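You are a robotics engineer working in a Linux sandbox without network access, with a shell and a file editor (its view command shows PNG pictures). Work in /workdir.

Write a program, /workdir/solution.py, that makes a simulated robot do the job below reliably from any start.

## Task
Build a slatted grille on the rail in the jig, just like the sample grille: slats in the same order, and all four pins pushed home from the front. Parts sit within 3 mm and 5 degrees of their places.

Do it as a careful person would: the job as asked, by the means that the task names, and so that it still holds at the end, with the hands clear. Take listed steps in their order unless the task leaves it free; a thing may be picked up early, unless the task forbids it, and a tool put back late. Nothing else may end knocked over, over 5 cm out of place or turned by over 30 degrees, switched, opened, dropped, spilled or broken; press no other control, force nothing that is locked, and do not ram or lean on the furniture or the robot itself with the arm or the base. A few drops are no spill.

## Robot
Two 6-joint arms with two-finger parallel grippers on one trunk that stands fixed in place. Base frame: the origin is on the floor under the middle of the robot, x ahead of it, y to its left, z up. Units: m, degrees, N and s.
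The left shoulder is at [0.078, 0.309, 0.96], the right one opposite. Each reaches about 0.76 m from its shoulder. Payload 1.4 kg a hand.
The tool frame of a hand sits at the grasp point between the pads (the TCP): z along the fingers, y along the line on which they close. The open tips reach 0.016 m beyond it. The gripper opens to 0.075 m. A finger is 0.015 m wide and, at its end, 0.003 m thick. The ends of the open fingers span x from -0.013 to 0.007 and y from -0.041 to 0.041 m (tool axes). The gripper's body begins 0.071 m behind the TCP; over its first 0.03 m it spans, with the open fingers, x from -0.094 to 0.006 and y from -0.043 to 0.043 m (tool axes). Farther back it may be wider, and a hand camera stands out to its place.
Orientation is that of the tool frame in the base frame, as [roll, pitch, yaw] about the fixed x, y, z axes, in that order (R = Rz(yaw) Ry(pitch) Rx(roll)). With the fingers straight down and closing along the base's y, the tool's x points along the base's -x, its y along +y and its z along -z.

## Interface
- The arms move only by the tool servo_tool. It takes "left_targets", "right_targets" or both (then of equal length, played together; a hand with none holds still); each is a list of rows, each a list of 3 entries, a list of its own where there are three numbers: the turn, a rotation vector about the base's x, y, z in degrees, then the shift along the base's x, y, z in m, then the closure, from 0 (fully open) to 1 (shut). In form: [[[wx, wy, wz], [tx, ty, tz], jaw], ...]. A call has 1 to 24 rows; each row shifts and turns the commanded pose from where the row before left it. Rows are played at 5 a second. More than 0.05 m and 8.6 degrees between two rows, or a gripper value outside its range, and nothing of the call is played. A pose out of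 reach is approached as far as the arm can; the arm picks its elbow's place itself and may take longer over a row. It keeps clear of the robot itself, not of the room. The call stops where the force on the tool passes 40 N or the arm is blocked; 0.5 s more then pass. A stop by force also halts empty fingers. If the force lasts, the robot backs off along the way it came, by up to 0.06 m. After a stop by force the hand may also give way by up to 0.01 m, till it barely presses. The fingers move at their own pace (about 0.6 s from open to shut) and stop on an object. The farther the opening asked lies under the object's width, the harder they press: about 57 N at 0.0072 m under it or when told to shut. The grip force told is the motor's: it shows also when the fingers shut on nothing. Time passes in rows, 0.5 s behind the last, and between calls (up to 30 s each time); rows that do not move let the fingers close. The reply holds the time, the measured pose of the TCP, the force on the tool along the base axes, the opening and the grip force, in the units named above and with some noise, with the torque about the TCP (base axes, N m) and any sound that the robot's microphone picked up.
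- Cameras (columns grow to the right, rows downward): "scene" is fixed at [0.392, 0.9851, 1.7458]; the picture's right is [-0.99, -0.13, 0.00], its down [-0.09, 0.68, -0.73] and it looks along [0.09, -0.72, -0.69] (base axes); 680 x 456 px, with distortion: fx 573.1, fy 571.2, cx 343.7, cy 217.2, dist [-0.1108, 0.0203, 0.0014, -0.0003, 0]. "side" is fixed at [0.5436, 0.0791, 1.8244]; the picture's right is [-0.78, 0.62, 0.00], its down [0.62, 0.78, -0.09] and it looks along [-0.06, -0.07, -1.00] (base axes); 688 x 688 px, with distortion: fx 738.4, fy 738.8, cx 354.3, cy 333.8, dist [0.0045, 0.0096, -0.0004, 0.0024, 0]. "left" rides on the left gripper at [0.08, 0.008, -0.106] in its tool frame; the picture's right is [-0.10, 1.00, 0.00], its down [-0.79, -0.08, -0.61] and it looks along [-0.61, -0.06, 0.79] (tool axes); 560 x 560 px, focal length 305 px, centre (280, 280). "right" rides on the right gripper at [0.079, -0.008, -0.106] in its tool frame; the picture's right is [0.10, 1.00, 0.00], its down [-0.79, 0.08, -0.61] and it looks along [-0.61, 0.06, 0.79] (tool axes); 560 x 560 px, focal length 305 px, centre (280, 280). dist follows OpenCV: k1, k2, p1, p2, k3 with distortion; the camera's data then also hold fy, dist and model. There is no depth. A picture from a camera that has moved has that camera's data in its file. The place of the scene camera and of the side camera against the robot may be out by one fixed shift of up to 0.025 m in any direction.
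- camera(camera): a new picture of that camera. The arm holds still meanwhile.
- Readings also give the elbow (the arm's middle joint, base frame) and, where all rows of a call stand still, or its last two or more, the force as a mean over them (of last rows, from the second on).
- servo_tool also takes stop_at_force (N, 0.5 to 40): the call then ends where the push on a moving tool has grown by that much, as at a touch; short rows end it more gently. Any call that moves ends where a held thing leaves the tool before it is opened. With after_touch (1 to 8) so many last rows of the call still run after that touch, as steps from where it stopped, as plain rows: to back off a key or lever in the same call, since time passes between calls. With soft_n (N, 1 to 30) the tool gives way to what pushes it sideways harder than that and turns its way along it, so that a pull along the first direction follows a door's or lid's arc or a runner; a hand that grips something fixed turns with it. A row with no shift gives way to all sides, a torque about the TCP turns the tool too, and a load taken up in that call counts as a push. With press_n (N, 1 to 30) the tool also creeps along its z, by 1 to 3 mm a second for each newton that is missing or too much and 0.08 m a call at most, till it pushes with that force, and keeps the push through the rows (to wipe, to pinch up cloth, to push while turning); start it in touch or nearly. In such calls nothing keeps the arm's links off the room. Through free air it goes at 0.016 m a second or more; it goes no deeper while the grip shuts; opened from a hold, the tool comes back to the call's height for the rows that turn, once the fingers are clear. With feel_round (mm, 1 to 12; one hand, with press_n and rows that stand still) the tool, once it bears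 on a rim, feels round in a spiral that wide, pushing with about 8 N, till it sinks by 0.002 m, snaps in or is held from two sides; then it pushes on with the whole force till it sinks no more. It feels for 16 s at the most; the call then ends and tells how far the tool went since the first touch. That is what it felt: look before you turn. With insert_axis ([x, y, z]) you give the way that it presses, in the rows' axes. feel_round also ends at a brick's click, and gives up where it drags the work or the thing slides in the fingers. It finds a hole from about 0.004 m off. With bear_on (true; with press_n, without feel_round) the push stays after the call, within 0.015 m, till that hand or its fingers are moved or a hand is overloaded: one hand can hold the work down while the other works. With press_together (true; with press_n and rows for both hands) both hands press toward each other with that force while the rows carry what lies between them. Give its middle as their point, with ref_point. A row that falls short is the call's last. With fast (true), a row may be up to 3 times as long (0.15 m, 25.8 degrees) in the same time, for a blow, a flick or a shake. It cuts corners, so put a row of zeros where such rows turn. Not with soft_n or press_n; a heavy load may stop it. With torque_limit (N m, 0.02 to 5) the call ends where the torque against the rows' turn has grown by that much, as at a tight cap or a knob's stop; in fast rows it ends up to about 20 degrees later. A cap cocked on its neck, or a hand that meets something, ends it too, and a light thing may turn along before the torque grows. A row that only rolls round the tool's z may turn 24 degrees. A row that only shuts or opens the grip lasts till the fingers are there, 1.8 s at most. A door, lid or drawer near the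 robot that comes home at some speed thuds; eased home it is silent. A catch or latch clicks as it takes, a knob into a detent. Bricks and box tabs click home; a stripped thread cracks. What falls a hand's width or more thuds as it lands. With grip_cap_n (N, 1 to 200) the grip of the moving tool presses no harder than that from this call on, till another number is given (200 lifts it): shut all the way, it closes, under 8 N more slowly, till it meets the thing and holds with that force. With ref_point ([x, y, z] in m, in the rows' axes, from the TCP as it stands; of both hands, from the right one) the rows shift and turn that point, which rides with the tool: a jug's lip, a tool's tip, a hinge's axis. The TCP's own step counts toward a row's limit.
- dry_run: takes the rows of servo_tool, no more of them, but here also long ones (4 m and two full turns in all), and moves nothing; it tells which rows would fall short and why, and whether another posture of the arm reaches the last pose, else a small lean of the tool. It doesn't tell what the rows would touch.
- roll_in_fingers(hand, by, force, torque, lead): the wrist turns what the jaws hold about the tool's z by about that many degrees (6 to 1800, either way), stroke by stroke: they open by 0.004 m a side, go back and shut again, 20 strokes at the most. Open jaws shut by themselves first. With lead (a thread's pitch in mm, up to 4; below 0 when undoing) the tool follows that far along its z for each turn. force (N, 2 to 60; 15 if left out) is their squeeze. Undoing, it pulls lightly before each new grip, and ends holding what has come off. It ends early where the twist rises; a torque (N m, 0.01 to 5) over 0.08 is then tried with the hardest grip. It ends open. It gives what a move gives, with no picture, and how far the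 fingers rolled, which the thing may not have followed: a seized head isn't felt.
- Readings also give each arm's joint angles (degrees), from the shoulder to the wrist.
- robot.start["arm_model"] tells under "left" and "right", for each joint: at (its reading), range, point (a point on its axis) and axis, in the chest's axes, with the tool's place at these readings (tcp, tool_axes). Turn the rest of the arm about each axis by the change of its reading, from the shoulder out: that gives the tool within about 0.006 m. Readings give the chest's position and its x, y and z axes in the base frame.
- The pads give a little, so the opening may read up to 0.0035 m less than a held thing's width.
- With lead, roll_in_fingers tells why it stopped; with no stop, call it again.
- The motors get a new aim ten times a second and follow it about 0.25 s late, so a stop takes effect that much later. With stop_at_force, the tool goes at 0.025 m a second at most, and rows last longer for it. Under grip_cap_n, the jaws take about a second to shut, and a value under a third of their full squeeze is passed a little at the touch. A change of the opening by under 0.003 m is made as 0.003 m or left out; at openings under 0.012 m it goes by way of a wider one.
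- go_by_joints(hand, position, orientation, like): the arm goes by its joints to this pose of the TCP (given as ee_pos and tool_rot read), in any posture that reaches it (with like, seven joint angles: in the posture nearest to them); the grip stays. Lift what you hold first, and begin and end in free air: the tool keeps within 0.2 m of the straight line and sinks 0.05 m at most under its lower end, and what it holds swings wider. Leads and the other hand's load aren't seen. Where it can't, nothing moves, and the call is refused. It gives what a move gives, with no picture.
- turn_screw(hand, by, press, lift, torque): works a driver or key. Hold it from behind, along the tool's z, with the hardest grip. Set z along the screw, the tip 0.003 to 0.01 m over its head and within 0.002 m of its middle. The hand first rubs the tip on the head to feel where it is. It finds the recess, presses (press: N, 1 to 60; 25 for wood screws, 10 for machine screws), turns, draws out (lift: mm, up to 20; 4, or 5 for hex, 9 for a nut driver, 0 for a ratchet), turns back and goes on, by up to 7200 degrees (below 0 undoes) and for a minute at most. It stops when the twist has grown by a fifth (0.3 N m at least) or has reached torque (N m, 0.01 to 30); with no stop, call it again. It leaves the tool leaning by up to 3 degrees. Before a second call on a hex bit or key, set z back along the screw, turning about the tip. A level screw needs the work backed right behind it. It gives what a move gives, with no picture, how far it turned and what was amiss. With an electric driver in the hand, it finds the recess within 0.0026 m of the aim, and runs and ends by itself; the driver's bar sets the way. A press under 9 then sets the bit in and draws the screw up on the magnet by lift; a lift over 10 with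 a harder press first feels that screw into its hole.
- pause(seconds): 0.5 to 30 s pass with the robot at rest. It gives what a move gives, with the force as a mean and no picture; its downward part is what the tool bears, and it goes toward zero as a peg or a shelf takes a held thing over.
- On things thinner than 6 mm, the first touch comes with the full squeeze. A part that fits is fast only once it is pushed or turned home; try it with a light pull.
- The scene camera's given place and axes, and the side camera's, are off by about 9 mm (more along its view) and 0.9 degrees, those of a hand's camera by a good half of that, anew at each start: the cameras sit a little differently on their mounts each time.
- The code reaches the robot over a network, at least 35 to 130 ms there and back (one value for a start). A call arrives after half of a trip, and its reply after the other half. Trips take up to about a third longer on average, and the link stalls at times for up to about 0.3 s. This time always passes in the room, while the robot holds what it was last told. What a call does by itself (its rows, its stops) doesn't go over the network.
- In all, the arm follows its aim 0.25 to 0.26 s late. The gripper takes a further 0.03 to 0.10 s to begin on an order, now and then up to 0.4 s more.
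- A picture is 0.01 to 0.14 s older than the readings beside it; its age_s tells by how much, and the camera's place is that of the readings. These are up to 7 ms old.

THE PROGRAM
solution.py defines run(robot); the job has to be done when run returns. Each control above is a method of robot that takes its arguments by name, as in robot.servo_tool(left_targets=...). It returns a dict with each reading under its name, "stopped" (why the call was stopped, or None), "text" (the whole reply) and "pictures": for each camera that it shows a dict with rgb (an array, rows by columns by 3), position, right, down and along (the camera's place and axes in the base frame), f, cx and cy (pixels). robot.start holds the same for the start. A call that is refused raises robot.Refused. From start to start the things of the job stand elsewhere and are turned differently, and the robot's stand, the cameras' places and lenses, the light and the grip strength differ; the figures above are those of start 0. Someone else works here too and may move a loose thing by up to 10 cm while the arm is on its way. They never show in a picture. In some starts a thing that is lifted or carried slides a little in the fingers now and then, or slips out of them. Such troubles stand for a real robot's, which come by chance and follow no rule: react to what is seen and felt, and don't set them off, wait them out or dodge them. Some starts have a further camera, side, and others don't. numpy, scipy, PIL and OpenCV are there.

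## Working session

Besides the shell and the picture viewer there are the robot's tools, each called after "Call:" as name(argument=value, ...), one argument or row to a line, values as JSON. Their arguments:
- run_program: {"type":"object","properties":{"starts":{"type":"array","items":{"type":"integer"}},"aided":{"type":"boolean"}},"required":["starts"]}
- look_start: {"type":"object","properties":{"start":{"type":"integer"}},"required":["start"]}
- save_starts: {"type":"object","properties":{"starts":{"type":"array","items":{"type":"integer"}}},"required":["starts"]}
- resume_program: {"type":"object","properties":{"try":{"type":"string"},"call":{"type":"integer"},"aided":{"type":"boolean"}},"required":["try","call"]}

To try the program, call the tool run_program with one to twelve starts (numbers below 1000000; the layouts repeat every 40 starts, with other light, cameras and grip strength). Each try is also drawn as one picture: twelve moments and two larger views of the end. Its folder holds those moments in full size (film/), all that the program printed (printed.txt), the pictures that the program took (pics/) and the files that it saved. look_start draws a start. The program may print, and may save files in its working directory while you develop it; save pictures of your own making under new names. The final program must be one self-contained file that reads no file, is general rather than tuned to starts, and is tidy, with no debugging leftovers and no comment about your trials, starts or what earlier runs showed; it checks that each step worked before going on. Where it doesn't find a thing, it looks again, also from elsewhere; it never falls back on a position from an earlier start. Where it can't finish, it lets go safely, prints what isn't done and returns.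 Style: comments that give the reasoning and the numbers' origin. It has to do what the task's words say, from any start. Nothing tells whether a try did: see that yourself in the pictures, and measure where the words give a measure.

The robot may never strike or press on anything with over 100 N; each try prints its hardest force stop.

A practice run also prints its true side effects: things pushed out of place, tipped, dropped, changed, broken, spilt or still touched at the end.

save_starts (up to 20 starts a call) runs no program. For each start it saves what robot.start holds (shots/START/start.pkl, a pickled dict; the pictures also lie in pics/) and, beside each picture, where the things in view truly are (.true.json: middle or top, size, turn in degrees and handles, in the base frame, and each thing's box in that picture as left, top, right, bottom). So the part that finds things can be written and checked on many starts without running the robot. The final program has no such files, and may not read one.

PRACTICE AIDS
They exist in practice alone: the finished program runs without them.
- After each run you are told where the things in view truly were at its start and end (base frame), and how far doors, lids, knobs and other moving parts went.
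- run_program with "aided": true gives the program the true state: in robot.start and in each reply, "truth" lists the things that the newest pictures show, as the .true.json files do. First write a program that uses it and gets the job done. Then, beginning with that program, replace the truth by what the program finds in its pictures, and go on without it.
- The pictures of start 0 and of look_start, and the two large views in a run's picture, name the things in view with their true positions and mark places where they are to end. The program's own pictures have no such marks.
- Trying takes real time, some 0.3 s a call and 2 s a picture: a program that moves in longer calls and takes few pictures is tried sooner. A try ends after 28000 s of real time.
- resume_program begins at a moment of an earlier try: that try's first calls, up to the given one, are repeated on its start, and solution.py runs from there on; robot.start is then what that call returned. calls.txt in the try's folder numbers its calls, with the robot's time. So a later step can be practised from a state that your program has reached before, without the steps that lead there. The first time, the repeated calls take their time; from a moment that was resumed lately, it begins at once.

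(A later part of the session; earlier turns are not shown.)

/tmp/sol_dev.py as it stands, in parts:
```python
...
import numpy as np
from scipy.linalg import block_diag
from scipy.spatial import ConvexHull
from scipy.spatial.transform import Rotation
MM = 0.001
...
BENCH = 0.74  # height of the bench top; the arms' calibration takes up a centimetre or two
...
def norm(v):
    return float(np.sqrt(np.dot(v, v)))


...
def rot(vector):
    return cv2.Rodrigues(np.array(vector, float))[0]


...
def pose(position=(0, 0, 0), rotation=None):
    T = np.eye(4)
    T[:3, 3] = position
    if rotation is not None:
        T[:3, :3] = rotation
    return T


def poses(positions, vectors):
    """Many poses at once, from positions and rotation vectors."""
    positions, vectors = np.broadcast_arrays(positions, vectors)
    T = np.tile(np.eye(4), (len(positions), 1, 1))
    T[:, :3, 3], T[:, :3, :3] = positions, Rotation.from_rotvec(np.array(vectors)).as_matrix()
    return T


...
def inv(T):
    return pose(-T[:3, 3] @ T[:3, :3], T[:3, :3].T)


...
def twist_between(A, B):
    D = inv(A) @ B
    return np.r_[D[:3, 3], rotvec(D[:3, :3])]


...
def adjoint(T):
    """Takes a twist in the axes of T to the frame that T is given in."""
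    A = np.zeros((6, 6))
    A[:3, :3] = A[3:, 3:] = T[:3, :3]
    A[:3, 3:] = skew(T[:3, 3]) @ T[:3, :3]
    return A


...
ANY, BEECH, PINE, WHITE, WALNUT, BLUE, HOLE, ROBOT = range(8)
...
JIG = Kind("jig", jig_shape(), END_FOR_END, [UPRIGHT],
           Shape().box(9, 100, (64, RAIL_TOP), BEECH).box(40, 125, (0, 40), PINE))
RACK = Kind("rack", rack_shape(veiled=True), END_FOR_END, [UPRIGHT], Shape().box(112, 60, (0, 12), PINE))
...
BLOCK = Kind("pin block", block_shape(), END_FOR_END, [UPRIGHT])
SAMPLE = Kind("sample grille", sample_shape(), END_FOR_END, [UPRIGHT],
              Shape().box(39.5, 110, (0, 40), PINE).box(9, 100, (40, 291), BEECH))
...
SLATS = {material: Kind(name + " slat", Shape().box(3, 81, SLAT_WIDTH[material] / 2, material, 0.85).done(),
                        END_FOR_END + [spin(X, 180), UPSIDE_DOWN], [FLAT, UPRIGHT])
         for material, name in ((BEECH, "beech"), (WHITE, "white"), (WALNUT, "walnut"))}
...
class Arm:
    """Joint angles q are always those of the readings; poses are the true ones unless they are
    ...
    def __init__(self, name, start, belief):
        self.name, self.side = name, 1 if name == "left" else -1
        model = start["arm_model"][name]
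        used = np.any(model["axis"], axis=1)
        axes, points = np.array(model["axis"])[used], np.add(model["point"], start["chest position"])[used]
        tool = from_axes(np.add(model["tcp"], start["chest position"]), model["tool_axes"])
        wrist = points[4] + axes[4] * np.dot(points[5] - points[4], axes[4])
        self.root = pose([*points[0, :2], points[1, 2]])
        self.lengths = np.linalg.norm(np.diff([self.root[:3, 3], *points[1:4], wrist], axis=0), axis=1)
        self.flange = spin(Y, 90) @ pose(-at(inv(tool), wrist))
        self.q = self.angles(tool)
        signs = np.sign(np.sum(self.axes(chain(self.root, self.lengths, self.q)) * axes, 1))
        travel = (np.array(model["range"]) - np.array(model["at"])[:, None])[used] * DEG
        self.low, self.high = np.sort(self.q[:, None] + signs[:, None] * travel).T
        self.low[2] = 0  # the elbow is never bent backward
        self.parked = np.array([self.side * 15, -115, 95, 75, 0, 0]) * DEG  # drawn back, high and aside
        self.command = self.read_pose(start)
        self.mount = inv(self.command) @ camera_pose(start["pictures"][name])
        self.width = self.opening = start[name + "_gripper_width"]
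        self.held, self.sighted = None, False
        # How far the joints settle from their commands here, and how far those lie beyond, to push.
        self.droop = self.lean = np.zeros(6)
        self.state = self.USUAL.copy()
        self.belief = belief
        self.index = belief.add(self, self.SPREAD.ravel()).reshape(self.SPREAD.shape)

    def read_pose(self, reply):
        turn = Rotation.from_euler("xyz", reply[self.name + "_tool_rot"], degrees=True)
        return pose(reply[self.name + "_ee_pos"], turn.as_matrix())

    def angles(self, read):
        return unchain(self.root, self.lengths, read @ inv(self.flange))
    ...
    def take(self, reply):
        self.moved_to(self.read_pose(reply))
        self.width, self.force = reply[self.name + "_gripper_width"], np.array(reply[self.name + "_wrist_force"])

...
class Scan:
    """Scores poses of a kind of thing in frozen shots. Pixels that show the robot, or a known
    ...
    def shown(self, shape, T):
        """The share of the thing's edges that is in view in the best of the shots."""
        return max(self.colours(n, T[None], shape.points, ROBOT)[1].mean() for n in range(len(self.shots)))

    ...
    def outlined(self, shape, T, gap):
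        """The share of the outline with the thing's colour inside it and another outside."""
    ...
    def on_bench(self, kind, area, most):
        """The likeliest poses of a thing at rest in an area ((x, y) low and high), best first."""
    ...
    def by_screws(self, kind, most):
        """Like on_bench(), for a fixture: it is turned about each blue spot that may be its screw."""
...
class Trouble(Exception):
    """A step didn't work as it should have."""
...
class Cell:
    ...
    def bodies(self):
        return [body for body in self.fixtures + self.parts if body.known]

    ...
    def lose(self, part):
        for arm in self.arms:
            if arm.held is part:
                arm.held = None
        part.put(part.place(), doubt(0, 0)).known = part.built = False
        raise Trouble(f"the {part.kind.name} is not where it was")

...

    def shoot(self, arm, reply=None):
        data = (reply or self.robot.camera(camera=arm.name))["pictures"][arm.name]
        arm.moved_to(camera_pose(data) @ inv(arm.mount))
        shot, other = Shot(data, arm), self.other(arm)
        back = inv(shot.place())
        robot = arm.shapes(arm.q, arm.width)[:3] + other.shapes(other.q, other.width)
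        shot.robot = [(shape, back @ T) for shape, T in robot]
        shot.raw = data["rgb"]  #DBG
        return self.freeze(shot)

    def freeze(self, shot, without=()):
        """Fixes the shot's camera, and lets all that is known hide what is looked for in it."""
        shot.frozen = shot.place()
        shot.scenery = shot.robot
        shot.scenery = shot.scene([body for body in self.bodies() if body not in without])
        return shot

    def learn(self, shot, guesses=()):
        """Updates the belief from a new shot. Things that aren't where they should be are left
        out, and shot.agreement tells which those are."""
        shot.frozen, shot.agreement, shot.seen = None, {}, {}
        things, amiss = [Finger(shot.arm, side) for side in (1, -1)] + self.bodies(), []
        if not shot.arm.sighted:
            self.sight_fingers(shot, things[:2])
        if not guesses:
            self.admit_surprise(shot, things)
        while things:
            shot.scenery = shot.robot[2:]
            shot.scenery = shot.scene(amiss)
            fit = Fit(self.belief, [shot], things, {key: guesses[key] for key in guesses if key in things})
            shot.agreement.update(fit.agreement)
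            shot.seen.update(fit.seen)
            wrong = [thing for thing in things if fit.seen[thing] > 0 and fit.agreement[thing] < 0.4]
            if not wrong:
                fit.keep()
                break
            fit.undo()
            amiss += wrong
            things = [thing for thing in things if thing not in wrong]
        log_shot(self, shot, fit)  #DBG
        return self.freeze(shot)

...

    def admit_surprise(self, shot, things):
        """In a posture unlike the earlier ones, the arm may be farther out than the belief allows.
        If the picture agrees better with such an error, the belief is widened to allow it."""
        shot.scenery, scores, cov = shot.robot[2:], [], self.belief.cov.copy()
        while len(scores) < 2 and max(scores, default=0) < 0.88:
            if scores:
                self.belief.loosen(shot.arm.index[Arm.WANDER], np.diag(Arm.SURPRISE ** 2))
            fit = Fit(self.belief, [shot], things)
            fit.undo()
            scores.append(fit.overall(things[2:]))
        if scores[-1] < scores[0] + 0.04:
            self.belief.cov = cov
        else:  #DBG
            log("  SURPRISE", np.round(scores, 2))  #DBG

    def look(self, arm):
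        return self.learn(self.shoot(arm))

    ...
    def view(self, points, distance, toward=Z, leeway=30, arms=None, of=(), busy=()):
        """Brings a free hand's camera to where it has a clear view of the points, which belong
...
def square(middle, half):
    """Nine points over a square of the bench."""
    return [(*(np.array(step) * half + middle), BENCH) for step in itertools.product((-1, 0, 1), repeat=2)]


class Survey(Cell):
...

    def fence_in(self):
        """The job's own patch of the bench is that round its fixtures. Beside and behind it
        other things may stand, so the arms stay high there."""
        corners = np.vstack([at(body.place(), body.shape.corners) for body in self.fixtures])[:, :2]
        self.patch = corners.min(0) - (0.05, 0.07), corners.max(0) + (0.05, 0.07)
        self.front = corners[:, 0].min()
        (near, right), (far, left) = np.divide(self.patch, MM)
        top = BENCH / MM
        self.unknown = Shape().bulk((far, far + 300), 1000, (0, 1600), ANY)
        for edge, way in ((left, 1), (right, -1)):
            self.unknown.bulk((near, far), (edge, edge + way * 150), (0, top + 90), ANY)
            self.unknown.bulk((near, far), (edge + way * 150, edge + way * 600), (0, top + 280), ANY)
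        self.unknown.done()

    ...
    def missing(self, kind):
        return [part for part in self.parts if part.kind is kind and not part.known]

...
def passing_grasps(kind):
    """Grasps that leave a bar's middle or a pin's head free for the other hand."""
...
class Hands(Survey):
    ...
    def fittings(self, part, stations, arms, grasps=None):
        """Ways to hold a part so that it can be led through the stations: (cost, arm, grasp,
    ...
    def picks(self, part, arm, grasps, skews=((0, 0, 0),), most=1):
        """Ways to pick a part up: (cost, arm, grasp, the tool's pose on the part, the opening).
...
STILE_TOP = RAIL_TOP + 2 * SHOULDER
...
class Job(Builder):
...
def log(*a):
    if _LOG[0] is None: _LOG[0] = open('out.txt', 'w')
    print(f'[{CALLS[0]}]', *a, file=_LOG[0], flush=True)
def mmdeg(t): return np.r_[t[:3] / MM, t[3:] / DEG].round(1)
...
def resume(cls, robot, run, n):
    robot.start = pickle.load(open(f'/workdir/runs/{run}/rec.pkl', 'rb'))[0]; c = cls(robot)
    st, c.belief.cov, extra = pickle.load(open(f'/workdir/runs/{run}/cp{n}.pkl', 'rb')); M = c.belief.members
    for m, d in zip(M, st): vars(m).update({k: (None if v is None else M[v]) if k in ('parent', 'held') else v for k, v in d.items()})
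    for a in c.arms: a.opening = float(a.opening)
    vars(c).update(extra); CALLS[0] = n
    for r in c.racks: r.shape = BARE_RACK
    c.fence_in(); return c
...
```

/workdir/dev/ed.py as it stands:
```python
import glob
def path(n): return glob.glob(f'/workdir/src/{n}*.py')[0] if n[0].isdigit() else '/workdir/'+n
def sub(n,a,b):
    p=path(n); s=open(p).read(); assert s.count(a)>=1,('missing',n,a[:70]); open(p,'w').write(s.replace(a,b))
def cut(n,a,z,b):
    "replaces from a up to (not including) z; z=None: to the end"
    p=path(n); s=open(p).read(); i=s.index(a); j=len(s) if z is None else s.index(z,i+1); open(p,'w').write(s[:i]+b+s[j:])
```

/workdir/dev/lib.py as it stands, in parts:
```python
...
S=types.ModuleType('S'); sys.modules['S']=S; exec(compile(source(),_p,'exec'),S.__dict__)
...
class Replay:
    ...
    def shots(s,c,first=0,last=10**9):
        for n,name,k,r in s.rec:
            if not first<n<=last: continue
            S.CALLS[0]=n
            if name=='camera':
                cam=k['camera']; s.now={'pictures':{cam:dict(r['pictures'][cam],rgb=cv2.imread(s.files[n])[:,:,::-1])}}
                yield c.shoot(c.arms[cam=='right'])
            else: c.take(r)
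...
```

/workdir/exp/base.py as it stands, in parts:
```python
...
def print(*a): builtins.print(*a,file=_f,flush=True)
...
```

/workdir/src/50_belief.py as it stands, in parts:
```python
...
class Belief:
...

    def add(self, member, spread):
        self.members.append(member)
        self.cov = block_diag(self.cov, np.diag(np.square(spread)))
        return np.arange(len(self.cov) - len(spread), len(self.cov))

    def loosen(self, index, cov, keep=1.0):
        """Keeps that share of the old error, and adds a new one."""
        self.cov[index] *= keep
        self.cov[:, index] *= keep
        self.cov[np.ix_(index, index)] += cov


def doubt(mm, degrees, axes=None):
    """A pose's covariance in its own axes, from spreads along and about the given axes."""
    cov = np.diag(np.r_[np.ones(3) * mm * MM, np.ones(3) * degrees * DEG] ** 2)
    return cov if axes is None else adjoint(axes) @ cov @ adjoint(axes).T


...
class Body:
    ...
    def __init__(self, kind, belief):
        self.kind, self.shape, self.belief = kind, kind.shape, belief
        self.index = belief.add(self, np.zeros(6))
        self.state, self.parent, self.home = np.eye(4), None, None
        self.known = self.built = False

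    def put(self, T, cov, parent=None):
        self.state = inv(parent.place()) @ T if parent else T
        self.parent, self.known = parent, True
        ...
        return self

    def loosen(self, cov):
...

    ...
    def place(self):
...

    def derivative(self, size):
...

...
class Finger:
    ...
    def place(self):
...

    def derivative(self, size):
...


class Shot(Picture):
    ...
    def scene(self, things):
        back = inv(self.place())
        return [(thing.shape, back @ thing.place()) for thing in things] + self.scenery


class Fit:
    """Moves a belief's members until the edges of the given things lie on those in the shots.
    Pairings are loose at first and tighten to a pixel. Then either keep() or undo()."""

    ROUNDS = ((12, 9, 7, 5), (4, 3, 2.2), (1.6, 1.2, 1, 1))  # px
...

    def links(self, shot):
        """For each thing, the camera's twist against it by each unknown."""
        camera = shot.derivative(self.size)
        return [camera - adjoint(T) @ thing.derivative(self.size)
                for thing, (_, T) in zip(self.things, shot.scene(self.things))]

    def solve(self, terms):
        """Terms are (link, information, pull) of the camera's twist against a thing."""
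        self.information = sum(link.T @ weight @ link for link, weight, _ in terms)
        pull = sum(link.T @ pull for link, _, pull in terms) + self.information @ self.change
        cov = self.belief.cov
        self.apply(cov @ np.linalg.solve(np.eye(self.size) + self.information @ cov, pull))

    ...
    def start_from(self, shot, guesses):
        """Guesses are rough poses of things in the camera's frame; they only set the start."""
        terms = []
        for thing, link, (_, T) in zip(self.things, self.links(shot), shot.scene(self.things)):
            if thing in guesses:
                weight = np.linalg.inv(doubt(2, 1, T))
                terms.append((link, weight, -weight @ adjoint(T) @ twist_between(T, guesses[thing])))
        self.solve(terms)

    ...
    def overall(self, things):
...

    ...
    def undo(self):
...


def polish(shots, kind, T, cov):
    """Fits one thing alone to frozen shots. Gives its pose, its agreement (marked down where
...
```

View /workdir/dev/a.png

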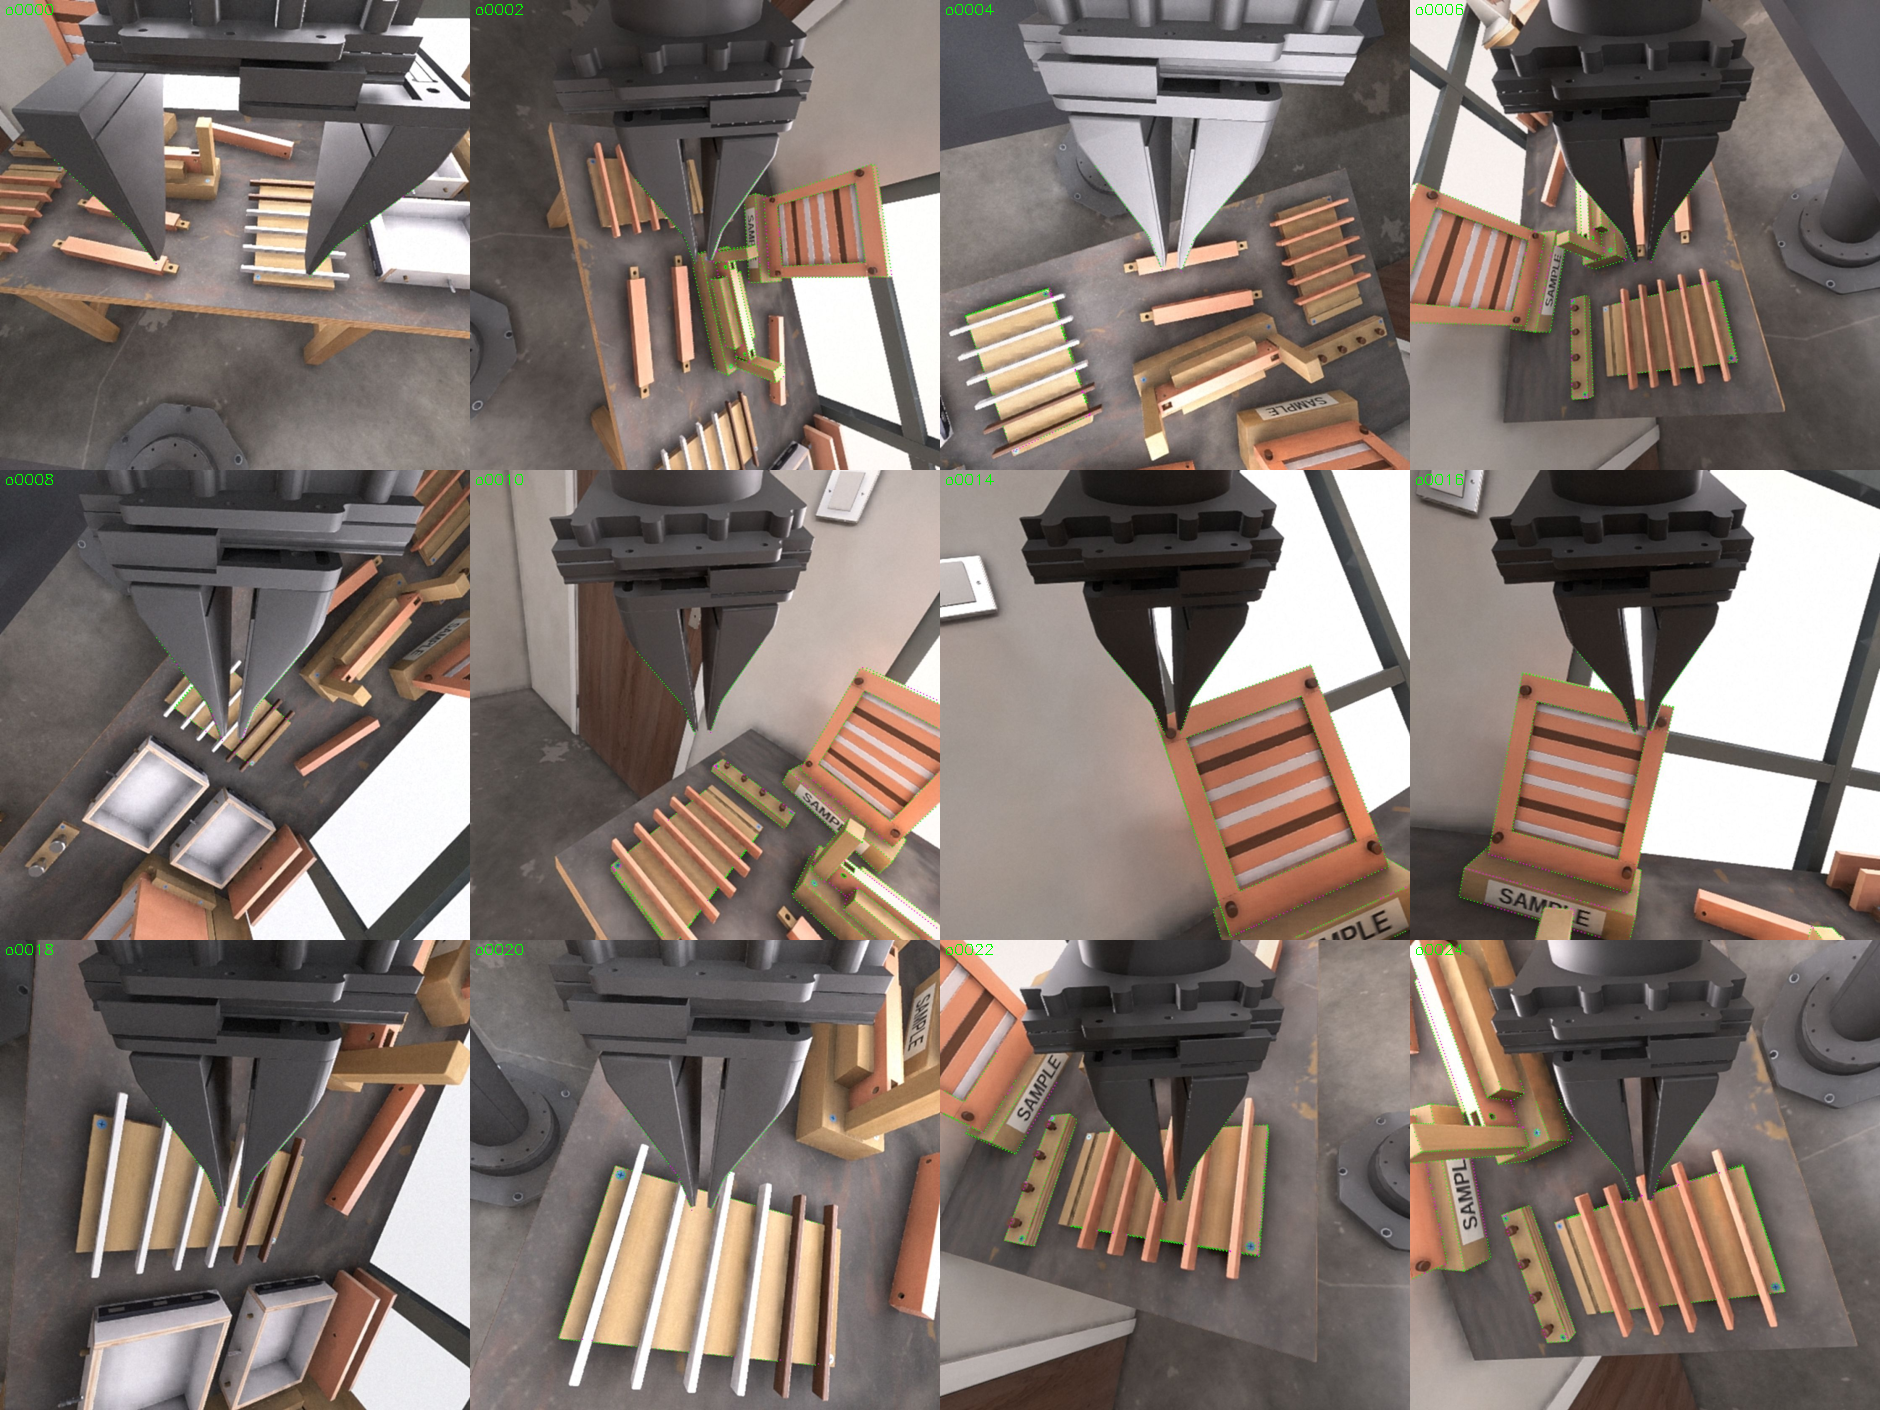

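```bash
cd /workdir && cat > /tmp/e.py <<'E'
from ed import *
cut('50','''    def links(self, shot):''','''    def solve(self, terms):''','')
sub('50','''        return [(thing.shape, back @ thing.place()) for thing in things] + self.scenery
''','''        return [(thing.shape, back @ thing.place()) for thing in things] + self.scenery

    def links(self, things, size):
        """For each thing, the camera's twist against it by each unknown."""
        camera = self.derivative(size)
        return [camera - adjoint(T) @ thing.derivative(size) for thing, (_, T) in zip(things, self.scene(things))]
''')
import re
p='/workdir/src/50_belief.py'; s=open(p).read(); s=s.replace('self.links(shot)','shot.links(self.things, self.size)'); open(p,'w').write(s)
sub('70','''        if not guesses:
            self.admit_surprise(shot, things)
''','''        guesses = self.get_bearings(shot, things, dict(guesses))
''')
cut('70','    def admit_surprise(','    def look(','''    def get_bearings(self, shot, things, guesses):
        """In a posture unlike the earlier ones, the arm may be too far out for a fit, and farther
        than the belief allows. Then errors are drawn from a widened belief, and fits start from those
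        that suit the fixtures' outlines best. Gives the guesses that the best fit started from."""
        def agreement(start):
            fit = Fit(self.belief, [shot], things, start)
            fit.undo()
            return fit.overall(things[2:])

        shot.scenery, cov = shot.robot[2:], self.belief.cov.copy()
        plain, starts = agreement(guesses), [guesses]
        if plain > 0.88:
            return guesses
        self.belief.loosen(shot.arm.index[Arm.WANDER], np.diag(Arm.SURPRISE ** 2))
        marks = [body for body in self.fixtures if body.known and body not in guesses]
        if marks and plain < 0.8:
            errors = self.random.multivariate_normal(np.zeros(len(cov)), 1.5 * self.belief.cov, 3000)
            tries = {}
            for body, link, (_, T) in zip(marks, shot.links(marks, len(cov)), shot.scene(marks)):
                tries[body] = poses(-errors @ link[:3].T, -errors @ link[3:].T) @ T
            scan = Scan([shot])
            scores = sum(scan.outlined(body.kind.rough, shot.place() @ tries[body], 8 * MM) for body in marks)
            starts += [{body: tries[body][i] for body in marks} | guesses for i in np.argsort(-scores)[:4]]
        scores = [agreement(start) for start in starts]
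        if max(scores) > plain + 0.04:
            log("  SURPRISE", round(plain, 2), np.round(scores, 2))  #DBG
            return starts[np.argmax(scores)]
        self.belief.cov = cov
        return guesses

''')
cut('75','''        for arm in self.arms:
            self.learn(self.shoot(arm, self.robot.start))''','    def fence_in','''        for body in self.fixtures:
            body.known = False
        for arm in self.arms:
            arm.forget()
            self.look(arm)
        sightings = dict.fromkeys(self.fixtures + self.arms, 0)
        for (x, y, slant), arm in itertools.product(views, self.arms):
            self.view(square((x, y * arm.side), 0.17), 0.44 * np.hypot(1, slant), (-slant, 0, 1), 12,
                      [arm], self.fixtures)
            shot = self.shoot(arm)
            self.learn(shot, self.spot_fixtures(shot))
            agreements = {body: shot.agreement[body] for body in self.bodies() if shot.seen[body] > 6}
            if min(agreements.values(), default=1) < 0.5:
                raise Trouble("the pictures of the bench contradict each other")
            for body, agreement in agreements.items():
                sightings[body] += agreement > 0.7
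            sightings[arm] += agreements.get(self.jig, 0) > 0.7
            if min(sightings.values()) >= 2:
                return self.fence_in()
        raise Trouble("the jig, the racks, the pin block and the sample were not all found")

    def spot_fixtures(self, shot):
        """Looks for the fixtures that are still missing. Gives their poses in the camera's frame."""
        self.freeze(shot, without=self.fixtures)
        guesses = {}
        for kind in filter(self.missing, (JIG, RACK, BLOCK, SAMPLE)):
            scan = Scan([shot])
            rough = scan.on_bench(kind, self.WITHIN_REACH, 5) if kind is SAMPLE else scan.by_screws(kind, 5)
            fits = [polish([shot], kind, T, doubt(12, 3)) for score, T in rough if score > 0.3]
            for T, agreement, _ in sorted(fits, key=lambda fit: -fit[1]):
                if self.missing(kind) and agreement > 0.8 and scan.shown(kind.rough, T) > 0.7 \\
                        and abs(T[2, 3] - BENCH) < 0.05 \\
                        and all(norm((body.place() - T)[:3, 3]) > 0.09 for body in self.bodies()):
                    T = max(T @ kind.same, key=lambda same: same[0, 0])
                    flat = pose([*T[:2, 3], BENCH], rot(Z * np.arctan2(T[1, 0], T[0, 0])))
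                    body = self.missing(kind)[0].put(flat, doubt((60, 60, 0), (0, 0, 10)))
                    log("spot", kind.name, round(agreement, 2), T[:3, 3].round(2))  #DBG
                    guesses[body] = inv(shot.place()) @ T
                    shot.scenery.append((kind.shape, guesses[body]))
        return guesses

''')
sub('75',"return [part for part in self.parts if part.kind is kind and not part.known]","return [body for body in self.fixtures + self.parts if body.kind is kind and not body.known]")
sub('70','''    def shoot(self, arm, reply=None):
        data = (reply or self.robot.camera(camera=arm.name))["pictures"][arm.name]''','''    def shoot(self, arm):
        data = self.robot.camera(camera=arm.name)["pictures"][arm.name]''')
sub('30','''        self.held, self.sighted = None, False
''','''        self.held = None
''')
sub('30','''        self.state = self.USUAL.copy()
        self.belief = belief
        self.index = belief.add(self, self.SPREAD.ravel()).reshape(self.SPREAD.shape)
''','''        self.belief = belief
        self.index = belief.add(self, self.SPREAD.size).reshape(self.SPREAD.shape)
        self.forget()

    def forget(self):
        self.state, self.sighted = self.USUAL.copy(), False
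        self.belief.loosen(self.index.ravel(), np.diag(self.SPREAD.ravel() ** 2), keep=0)
''')
sub('50','''    def add(self, member, spread):
        self.members.append(member)
        self.cov = block_diag(self.cov, np.diag(np.square(spread)))
        return np.arange(len(self.cov) - len(spread), len(self.cov))''','''    def add(self, member, size):
        self.members.append(member)
        self.cov = np.pad(self.cov, (0, size))
        return np.arange(len(self.cov) - size, len(self.cov))''')
sub('50',"belief.add(self, np.zeros(6))","belief.add(self, 6)")
sub('00',"from scipy.linalg import block_diag\n","")
E
./py /tmp/e.py; cat > dev/sv.py <<'E'
# replays the first pictures of runs through the survey
from lib import *
from S import *
import time
for run in sys.argv[2:]:
    run=os.path.basename(run); R=Replay(run); c=Job(R); c.take=lambda r:[a.take(r) for a in c.arms]; t=time.time()
    if R.rec[0][1]!='camera':
        for a in c.arms: R.now=R.start; c.look(a)
    for shot in R.shots(c,0,int(sys.argv[1])): c.learn(shot,c.spot_fixtures(shot))
    print(run,round(time.time()-t)); os.system("grep -v '^.0. ' out.txt | sed 's/cam .*\] F:[^ ]* F:[^ ]*//' | cut -c1-110 | tr '\n' ' '; echo")
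E
ls runs; ./py dev/sv.py 20 runs/027_*
```

```text
003_start2
004_start2
005_start17
005_start2
005_start25
006_start17
007_start17
008_start2
009_start17
009_start28
009_start5
010_start28
010_start5
011_start2
011_start28
011_start5
012_start2
013_start2
014_start17
014_start2
015_start17
016_start17
017_start17
018_start17
019_start17
020_start17
021_start17
022_start17
023_start17
024_start17
025_start17
026_start17
027_start40
027_start42
027_start57
[2] spot jig 0.94 [0.59 0.03 0.73] [2] spot sample grille 0.92 [0.77 0.15 0.73] [2]  pic l  ji:0.95 sagr:0.92 [4] spot rack 0.86 [ 0.51 -0.24  0.73] [4]   SURPRISE 0.39 [0.45 0.93 0.92 0.92 0.92] [4]  pic r  ji:0.94 sagr:0.95 ra:0.89 [6] spot rack 0.9 [0.49 0.29 0.74] [6] spot pin block 0.87 [0.66 0.29 0.74] [6]  pic l  ji:0.92 sagr:0.92 ra:0.91 pibl:0.89 [8]  pic r  ji:0.94 sagr:0.91 ra:1.00 pibl:0.80 [10]  pic l  ji:0.86 sagr:0.90 ra:0.92 pibl:0.81 [12]  pic r  ji:0.94 sagr:0.79 ra:0.94 [14]  pic l  sagr:0.94 [16]  pic l  ji:0.91 sagr:0.89 [18]  pic r  ji:0.97 sagr:0.99 ra:0.95 [20]  pic r  ji:0.88 sagr:0.83 ra:0.96 
[20]  pic l  [20]  pic r  [2] spot jig 0.94 [ 0.44 -0.03  0.74] [2] spot sample grille 0.95 [0.63 0.16 0.74] [2]  pic l  ji:0.95 sagr:0.96 [4]   SURPRISE 0.6 [0.61 0.92 0.92 0.92 0.92] [4]  pic r  ji:0.90 sagr:0.96 [7] spot rack 0.87 [0.35 0.24 0.74] [7] spot pin block 0.92 [0.52 0.24 0.74] [7]  pic l  ji:0.97 sagr:0.95 ra:0.90 pibl:0.95 [9] spot rack 0.95 [ 0.35 -0.3   0.74] [9]  pic r  ji:0.97 sagr:0.97 ra:0.96 [11]  pic l  ji:0.95 sagr:0.93 ra:0.91 pibl:0.89 [13]  pic r  ji:0.98 ra:0.97 [15]  pic l  sagr:0.96 [17]  pic l  ji:0.98 sagr:0.93 ra:0.99 pibl:0.96 [19]  pic l  ji:0.93 sagr:0.84 ra:0.95 pibl:0.94 
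[20]  pic l  [20]  pic r  [2] spot jig 0.92 [0.5  0.03 0.74] [2] spot rack 0.92 [0.4  0.3  0.74] [2]  pic l  ji:0.92 ra:0.94 [4] spot rack 0.9 [ 0.4  -0.25  0.74] [4] spot pin block 0.84 [0.56 0.3  0.74] [4] spot sample grille 0.97 [0.66 0.28 0.74] [4]  pic r  ji:0.96 sagr:0.98 ra:0.82 ra:0.88 pibl:0.91 [6]  pic l  ji:0.95 sagr:0.97 ra:0.90 pibl:0.92 [8]  pic r  ji:0.97 sagr:0.98 ra:0.85 ra:0.97 [10]  pic l  ji:1.00 sagr:0.95 ra:0.94 pibl:0.90 [12]  pic r  ji:0.95 ra:0.92 [14]  pic l  sagr:0.90 ra:1.00 pibl:0.99 [16]  pic l  sagr:0.96 ra:0.94 pibl:0.97 [18]  pic l  sagr:0.71 ra:0.92 ra:0.83 pibl:0.84 [20]  pic l  ji:0.94 sagr:0.89 ra:0.92 pibl:0.93 
027_start40 9
027_start42 8
027_start57 8/workdir/dev/sv.py:10: SyntaxWarning: invalid escape sequence '\]'
  print(run,round(time.time()-t)); os.system("grep -v '^.0. ' out.txt | sed 's/cam .*\] F:[^ ]* F:[^ ]*//' | cut -c1-110 | tr '\n' ' '; echo")
```

```bash
cd /workdir && cat >> dev/lib.py <<'E'
def at_cp(run,n):
    class B: Refused=RuntimeError
    os.chdir('/tmp'); return S.resume(S.Job,B(),run,n)
E
cat > dev/q4.py <<'E'
from lib import *
from S import *
c=at_cp('027_start57',101)
for p in c.bodies(): print(p.kind.name,p.place()[:3,3],mmdeg(twist_between(np.eye(4),p.state)))
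p=min([p for p in c.parts if p.kind is SLATS[WHITE]],key=lambda p:p.place()[0,3])
place=functools.partial(slat_place,p.kind); top=STILE_TOP; low=top-35; stack=80
st=[place(top + 40, top + 71, -4), place(low, top + 25), place(stack + 7.5, stack + 7.5)]
f=c.fittings(p,st,c.arms); print([(round(k,1),a.name,g.tool[:3,2].round(1)) for k,a,g,_ in f])
for a in c.arms: print([round(k[0],1) for k in c.picks(p,a,passing_grasps(p.kind),[(0, y, 0) for y in range(-14, 15, 7)],12)])
E
./py dev/q4.py | sed 's/np.float64//g;s/array//g'; ./lg 027_start42 110 | grep -vE "PICK|PASS|SET" | awk '/PECK/{n++;next}{if(n)printf "(%d pecks) ",n;n=0;print}' | tr -s ' ' | tr '\n' ' '
```

```text
jig [0.4887 0.0195 0.74  ] [488.7  19.5 740.    0.   -0.   -0.3]
sample grille [0.6665 0.2652 0.74  ] [666.5 265.2 740.    0.    0.    6.8]
rack [0.395  0.2898 0.74  ] [395.  289.8 740.   -0.    0.   -0.2]
rack [ 0.392  -0.2501  0.74  ] [ 392.  -250.1  740.     0.    -0.    -0.4]
pin block [0.5649 0.2894 0.74  ] [564.9 289.4 740.    0.    0.   -0.2]
stile [0.4892 0.1065 0.9095] [  0.   87.  169.5  90.    0.   -0. ]
stile [ 0.4882 -0.0675  0.9095] [  0.  -87.  169.5 -90.   -0.   -0. ]
top rail [ 0.7019 -0.1221  0.7562] [ 701.9 -122.1  756.2    0.    -0.1   27.8]
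beech slat [0.4521 0.2895 0.7579] [57.1 -0.  17.9 -0.   0.6 -0.2]
beech slat [0.4139 0.2898 0.7581] [18.8  0.1 18.1 -0.1  1.3 -0.2]
beech slat [0.3382 0.2902 0.758 ] [-56.8   0.2  18.   -0.1  -0.6  -0.2]
beech slat [0.3    0.2907 0.7581] [-95.    0.5  18.1  -0.1   0.6  -0. ]
beech slat [0.376  0.29   0.7581] [-19.    0.2  18.1  -0.1  -0.1  -0.1]
white slat [ 0.297  -0.2495  0.7543] [-95.    0.   14.3  -0.1   1.    0.1]
white slat [ 0.3735 -0.2501  0.7543] [-18.5  -0.2  14.3  -0.   -4.3   0.1]
white slat [ 0.3352 -0.2496  0.7544] [-56.8   0.1  14.4  -0.1  -1.8   0.1]
white slat [ 0.4112 -0.25    0.7544] [19.2  0.2 14.4 -0.  -1.7  0.1]
walnut slat [ 0.487  -0.2511  0.7545] [95.  -0.3 14.5  0.1 -0.2  0. ]
walnut slat [ 0.4489 -0.2508  0.7545] [57.  -0.3 14.5  0.   0.6  0.1]
pin [0.5649 0.3115 0.7602] [-0.2 22.1 20.2  1.  -1.3  0. ]
pin [0.5652 0.3566 0.76  ] [-0.  67.2 20.   0.6 -1.1 -0. ]
pin [0.5653 0.2669 0.7601] [  0.5 -22.5  20.1   1.   -0.6  -0. ]
pin [0.565  0.2221 0.7603] [  0.3 -67.3  20.3   2.5  -2.   -0. ]
[]
[(2.4), (2.4), (2.5), (2.5), (2.5), (2.5), (2.6), (2.6), (2.7), (2.7), (2.9), (2.9)]
[(0.7), (0.7), (0.7), (0.7), (0.8), (0.8), (0.8), (0.8), (0.8), (0.8), (2.3), (2.3)]
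[15] sample [3, 1, 4, 1, 3, 1, 3, 1, 4, 1, 3] 0.5141632 [17] sample [3, 1, 4, 1, 3, 1, 3, 1, 4, 1, 3] 0.51017416 (2 pecks) [68] SEEN [ 0.9 -0.8 -8. ] [70] SINK 1 [[1.0, -0.5, 1.2]] [74] PROUD stile 0.9 [[0.6, -0.4, -0.0]] [77] confirm stile 0.11 0.14 [ 0.2 0.1 -4.6 -1.4 0.4 0.9] [77] TROUBLE the stile is not where it was 9 ['persist', 'add', 'set_stile', 'bring', 'fetch', 'take_up', 'pic [90] TROUBLE the stile is not where it was 10 ['persist', 'add', 'set_stile', 'bring', 'fetch', 'pass_on', 'ha (1 pecks) [113] SEEN [-1.2 1. -9.1] [115] SINK 1 [[0.8, -0.0, 1.3]] [119] PROUD stile 0.94 [[-0.5, 0.2, 0.6]] [132] SURPRISE [0.83 0.9 ] (3 pecks) [152] SEEN [ 0.9 1.6 -7.3] (1 pecks) [158] SEEN [ -0.5 1.6 -11.1] [161] SINK 1 [[-0.1, 0.6, 1.9], [0.3, 0.6, 2.3]] [165] PROUD white slat 0.98 [[-0.3, 0.1, -0.5], [0.2, 0.1, -0.6]] [191] SURPRISE [0.71 0.96] (1 pecks) [199] SEEN [ 0.9 0.6 -6.6] (1 pecks) [205] SEEN [-2. -2.4 -7.6] [208] SINK 1 [[1.4, -1.6, 0.9], [1.1, -1.6, 1.7]] [211] SURPRISE [0.86 0.9 ] [212] PROUD beech slat 0.98 [[0.5, -0.0, 0.0], [0.1, -0.0, -0.1]] [224] SURPRISE [0.87 0.93] (1 pecks) [243] SEEN [-2.9 0.7 -5. ] (1 pecks) [249] SEEN [-1.9 1. -8.9] [252] SINK 1 [[0.4, 0.6, 1.3], [0.4, 0.6, 2.0]] [256] PROUD walnut slat 0.97 [[-0.2, 0.0, -0.3], [0.2, 0.0, 0.0]] (4 pecks) [293] SEEN [-0.7 0.7 -0.4] (4 pecks) [300] SEEN [-0.8 0.9 -0. ] (4 pecks) [307] SEEN [0.2 1.3 0.3] (1 pecks) [311] SEEN [-2.5 -0.1 -7.9] (1 pecks) [317] SEEN [ 1.4 0.3 -9.7] [320] SINK 1 [[0.5, 0.9, 1.0], [0.9, 0.9, 1.6]] [324] PROUD beech slat 0.98 [[0.0, 0.1, -0.7], [0.2, 0.1, -0.7]] (1 pecks) [358] SEEN [ 0.3 1.2 -8.8] (1 pecks) [364] SEEN [-0.3 -0.1 -9. ] [367] SINK 1 [[1.2, 1.7, 1.7], [1.3, 1.7, 2.3]] [371] PROUD white slat 0.96 [[0.1, 0.0, -0.6], [0.1, 0.0, -0.6]] [391] TROUBLE the left arm was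 stopped on its way 6 ['persist', 'add', 'set_slat', 'bring', 'view', 'travel'] [393] TROUBLE the left arm was stopped on its way 6 ['persist', 'add', 'set_slat', 'bring', 'view', 'travel'] (1 pecks) [427] SEEN [-0.9 1. -9.2] (1 pecks) [433] SEEN [ 0.7 0.3 -10. ] [436] SINK 1 [[0.2, 1.1, 0.5], [0.9, 1.1, 0.5]] [440] PROUD beech slat 0.89 [[0.2, -0.3, -0.6], [-0.1, -0.3, -0.6]] (1 pecks) [472] SEEN [-2.1 0.9 -6.3] (1 pecks) [478] SEEN [ -2.3 -0.4 -11.8] [481] SINK 1 [[0.3, 1.2, 1.2], [0.4, 1.2, 1.4]] [485] PROUD white slat 0.83 [[-1.6, 0.0, 1.6], [-1.5, 0.0, 1.2]] [500] SURPRISE [0.58 0.94] [508] TROUBLE the left arm was stopped on its way 6 ['persist', 'add', 'set_slat', 'bring', 'view', 'travel'] [510] TROUBLE the left arm was stopped on its way 6 ['persist', 'add', 'set_slat', 'bring', 'view', 'travel'] (1 pecks) [539] SEEN [-3.1 0.3 -9.3] (1 pecks) [545] SEEN [ -0.8 0.3 -15.6] [548] SINK 1 [[-1.9, -0.7, 0.2], [-1.5, -0.7, 0.4]] [552] PROUD beech slat 0.99 [[-0.8, -0.1, -0.3], [-0.1, -0.1, -0.1]] (4 pecks) [585] SEEN [-2.2 0.7 -6. ] (1 pecks) [591] SEEN [ 1.6 0.5 -9.4] [594] SINK 1 [[0.4, 1.0, 0.8], [0.8, 1.0, 1.0]] [598] PROUD walnut slat 0.96 [[0.8, -0.0, -1.1], [0.3, -0.0, -0.7]] [623] TROUBLE the left arm was stopped on its way 6 ['persist', 'add', 'set_slat', 'bring', 'view', 'travel'] [627] SURPRISE [0.77 0.92] (1 pecks) [634] SEEN [ 3.3 -2.3 -11.4] (1 pecks) [640] SEEN [ 2.5 -1.9 -7.1] [643] SINK 1 [[-0.6, 0.6, 1.8], [-0.0, 0.6, 2.1]] [647] PROUD beech slat 0.95 [[1.1, -0.0, -1.1], [0.4, -0.0, -1.0]] (1 pecks) [679] SEEN [ 0.6 1.3 -8.7] (1 pecks) [685] SEEN [ 0.8 2.4 -10.5] [688] SINK 1 [[-0.2, 1.0, 1.1], [0.2, 1.0, 1.1]] [692] PROUD white slat 0.93 [[-0.3, -0.0, -1.0], [0.2, -0.0, -1.1]] (4 pecks) [729] SURPRISE [0.85 0.9 ] [729] SEEN [-2.9 -0.2 0.2] (4 pecks)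 [736] SEEN [-1.9 1.6 0.1] (4 pecks) [743] SEEN [-0.3 0.6 -0.1] (4 pecks) [750] SEEN [-5.8 -0.2 0.5] (4 pecks) [757] SEEN [-4.3 1.7 -0.1] (4 pecks) [764] SEEN [-4.1 -0.5 0.2] [764] TROUBLE the top rail didn't go in 4 ['persist', 'add', 'set_rail', 'seek'] (4 pecks) [779] SEEN [-1.1 1. -0.7] (4 pecks) [786] SEEN [-3.6 -1.5 -0.6] (4 pecks) [793] SEEN [-2.7 1.5 -0.5] (4 pecks) [800] SEEN [-3.6 -0.3 -0.6] (4 pecks) [807] SEEN [-3.2 0.2 -0.5] (4 pecks) [814] SEEN [-2.4 -0.4 -0.5] [814] TROUBLE the top rail didn't go in 4 ['persist', 'add', 'set_rail', 'seek'] (1 pecks) [842] SEEN [ -1.8 0.1 -10.5] (1 pecks) [846] SEEN [ -2.5 1. -19.5] [848] SINK 1 [[0.0, -0.5, 0.5], [0.2, -0.5, 0.4]] [852] PROUD top rail 0.96 [[0.2, 0.1, 0.1], [0.3, 0.1, 0.3]] (1 pecks) [870] SURPRISE [0.59 0.95] [871] SEEN [2.2 2.9 0.4] (1 pecks) [874] SURPRISE [0.64 0.96] [875] SEEN [3.3 1.2 0.6] [877] SINK 1 [[0.6, 0.8, 0.2]] [882] PROUD pin 0.95 [[-0.4, 1.3, -0.2]] [882] PUSH left 1.1 [ 0.99 -0.03 -0.11] [-48. -94. 130. -26. 47. -54.] [889] PUSHED [1.1 2.1 0.5] [893] PROUD pin 0.97 [[0.9, 0.5, 0.0]] [902] confirm pin 0.74 0.93 [ 0.2 0. -1.2 -11. -0.4 -0. ] [907] confirm pin 0.57 0.59 [-0.2 -0.6 -0.2 2.6 -1.1 -0.1] (1 pecks) [912] SURPRISE [0.5 0.94] [913] SEEN [6.6 4.3 4.7] (1 pecks) [916] SURPRISE [0.51 0.98] [917] SEEN [5.9 3.2 2.4] [919] SINK 1 [[1.4, 0.3, 1.2]] [924] PROUD pin 0.95 [[-3.8, -0.0, -0.3]] [924] PUSH left 2.2 [ 0.95 -0.31 -0.06] [-59. -68. 108. -34. 42. -72.] [931] PUSHED [1.7 2.1 2.3] [935] PROUD pin 0.98 [[0.6, -0.4, 0.6]] (3 pecks) [956] SEEN [ 3.1 -0.5 -0.4] [958] SINK 1 [[-0.3, 0.9, -0.8]] [963] PROUD pin 0.86 [[-0.8, -0.5, -1.2]] [963] PUSH left 3.3 [ 0.9 -0.09 -0.43] [-44. -61. 132. -39. 34. -59.] [969] PUSHED [-0.5 0.1 -1.2] [973] PROUD pin 0.95 [[1.2, -0.7, -0.3]] (4 pecks) [997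] SEEN [-0.6 -2.5 -0.2] (4 pecks) [1004] SEEN [-0.2 -0.4 -0.3] (1 pecks) [1008] confirm pin 0.68 0.71 [-0.2 -0.1 0.5 0. -0.1 -0. ] [1008] SEEN [1.5 1.1 0.2] (3 pecks) [1014] SEEN [-3.4 -4.9 1.6] (1 pecks) [1018] SEEN [ 1.5 -0.3 0.8] (3 pecks) [1024] SEEN [-3.9 -1.9 -1.1] (1 pecks) [1028] SEEN [ 3. -0.1 0.5] [1030] SINK 1 [[0.0, 0.4, 0.7]] [1035] PROUD pin 0.88 [[-2.3, -0.3, -0.4]] [1035] PUSH left 3.3 [ 0.94 -0.19 -0.28] [-61. -41. 102. -36. 47. -73.] [1042] PUSHED [-1.3 -1.8 2.7] [1046] PROUD pin 0.81 [[1.0, 1.5, -0.7]] [1049] PROUD pin 0.96 [[0.9, 0.2, -0.1]] [1052] PROUD pin 0.97 [[-1.3, 0.0, -0.2]] [1056] PROUD pin 0.95 [[0.1, -0.3, -0.4]] [1059] PROUD pin 0.96 [[0.7, 0.9, 0.2]] [1061] real 3167 cpu 355 
```

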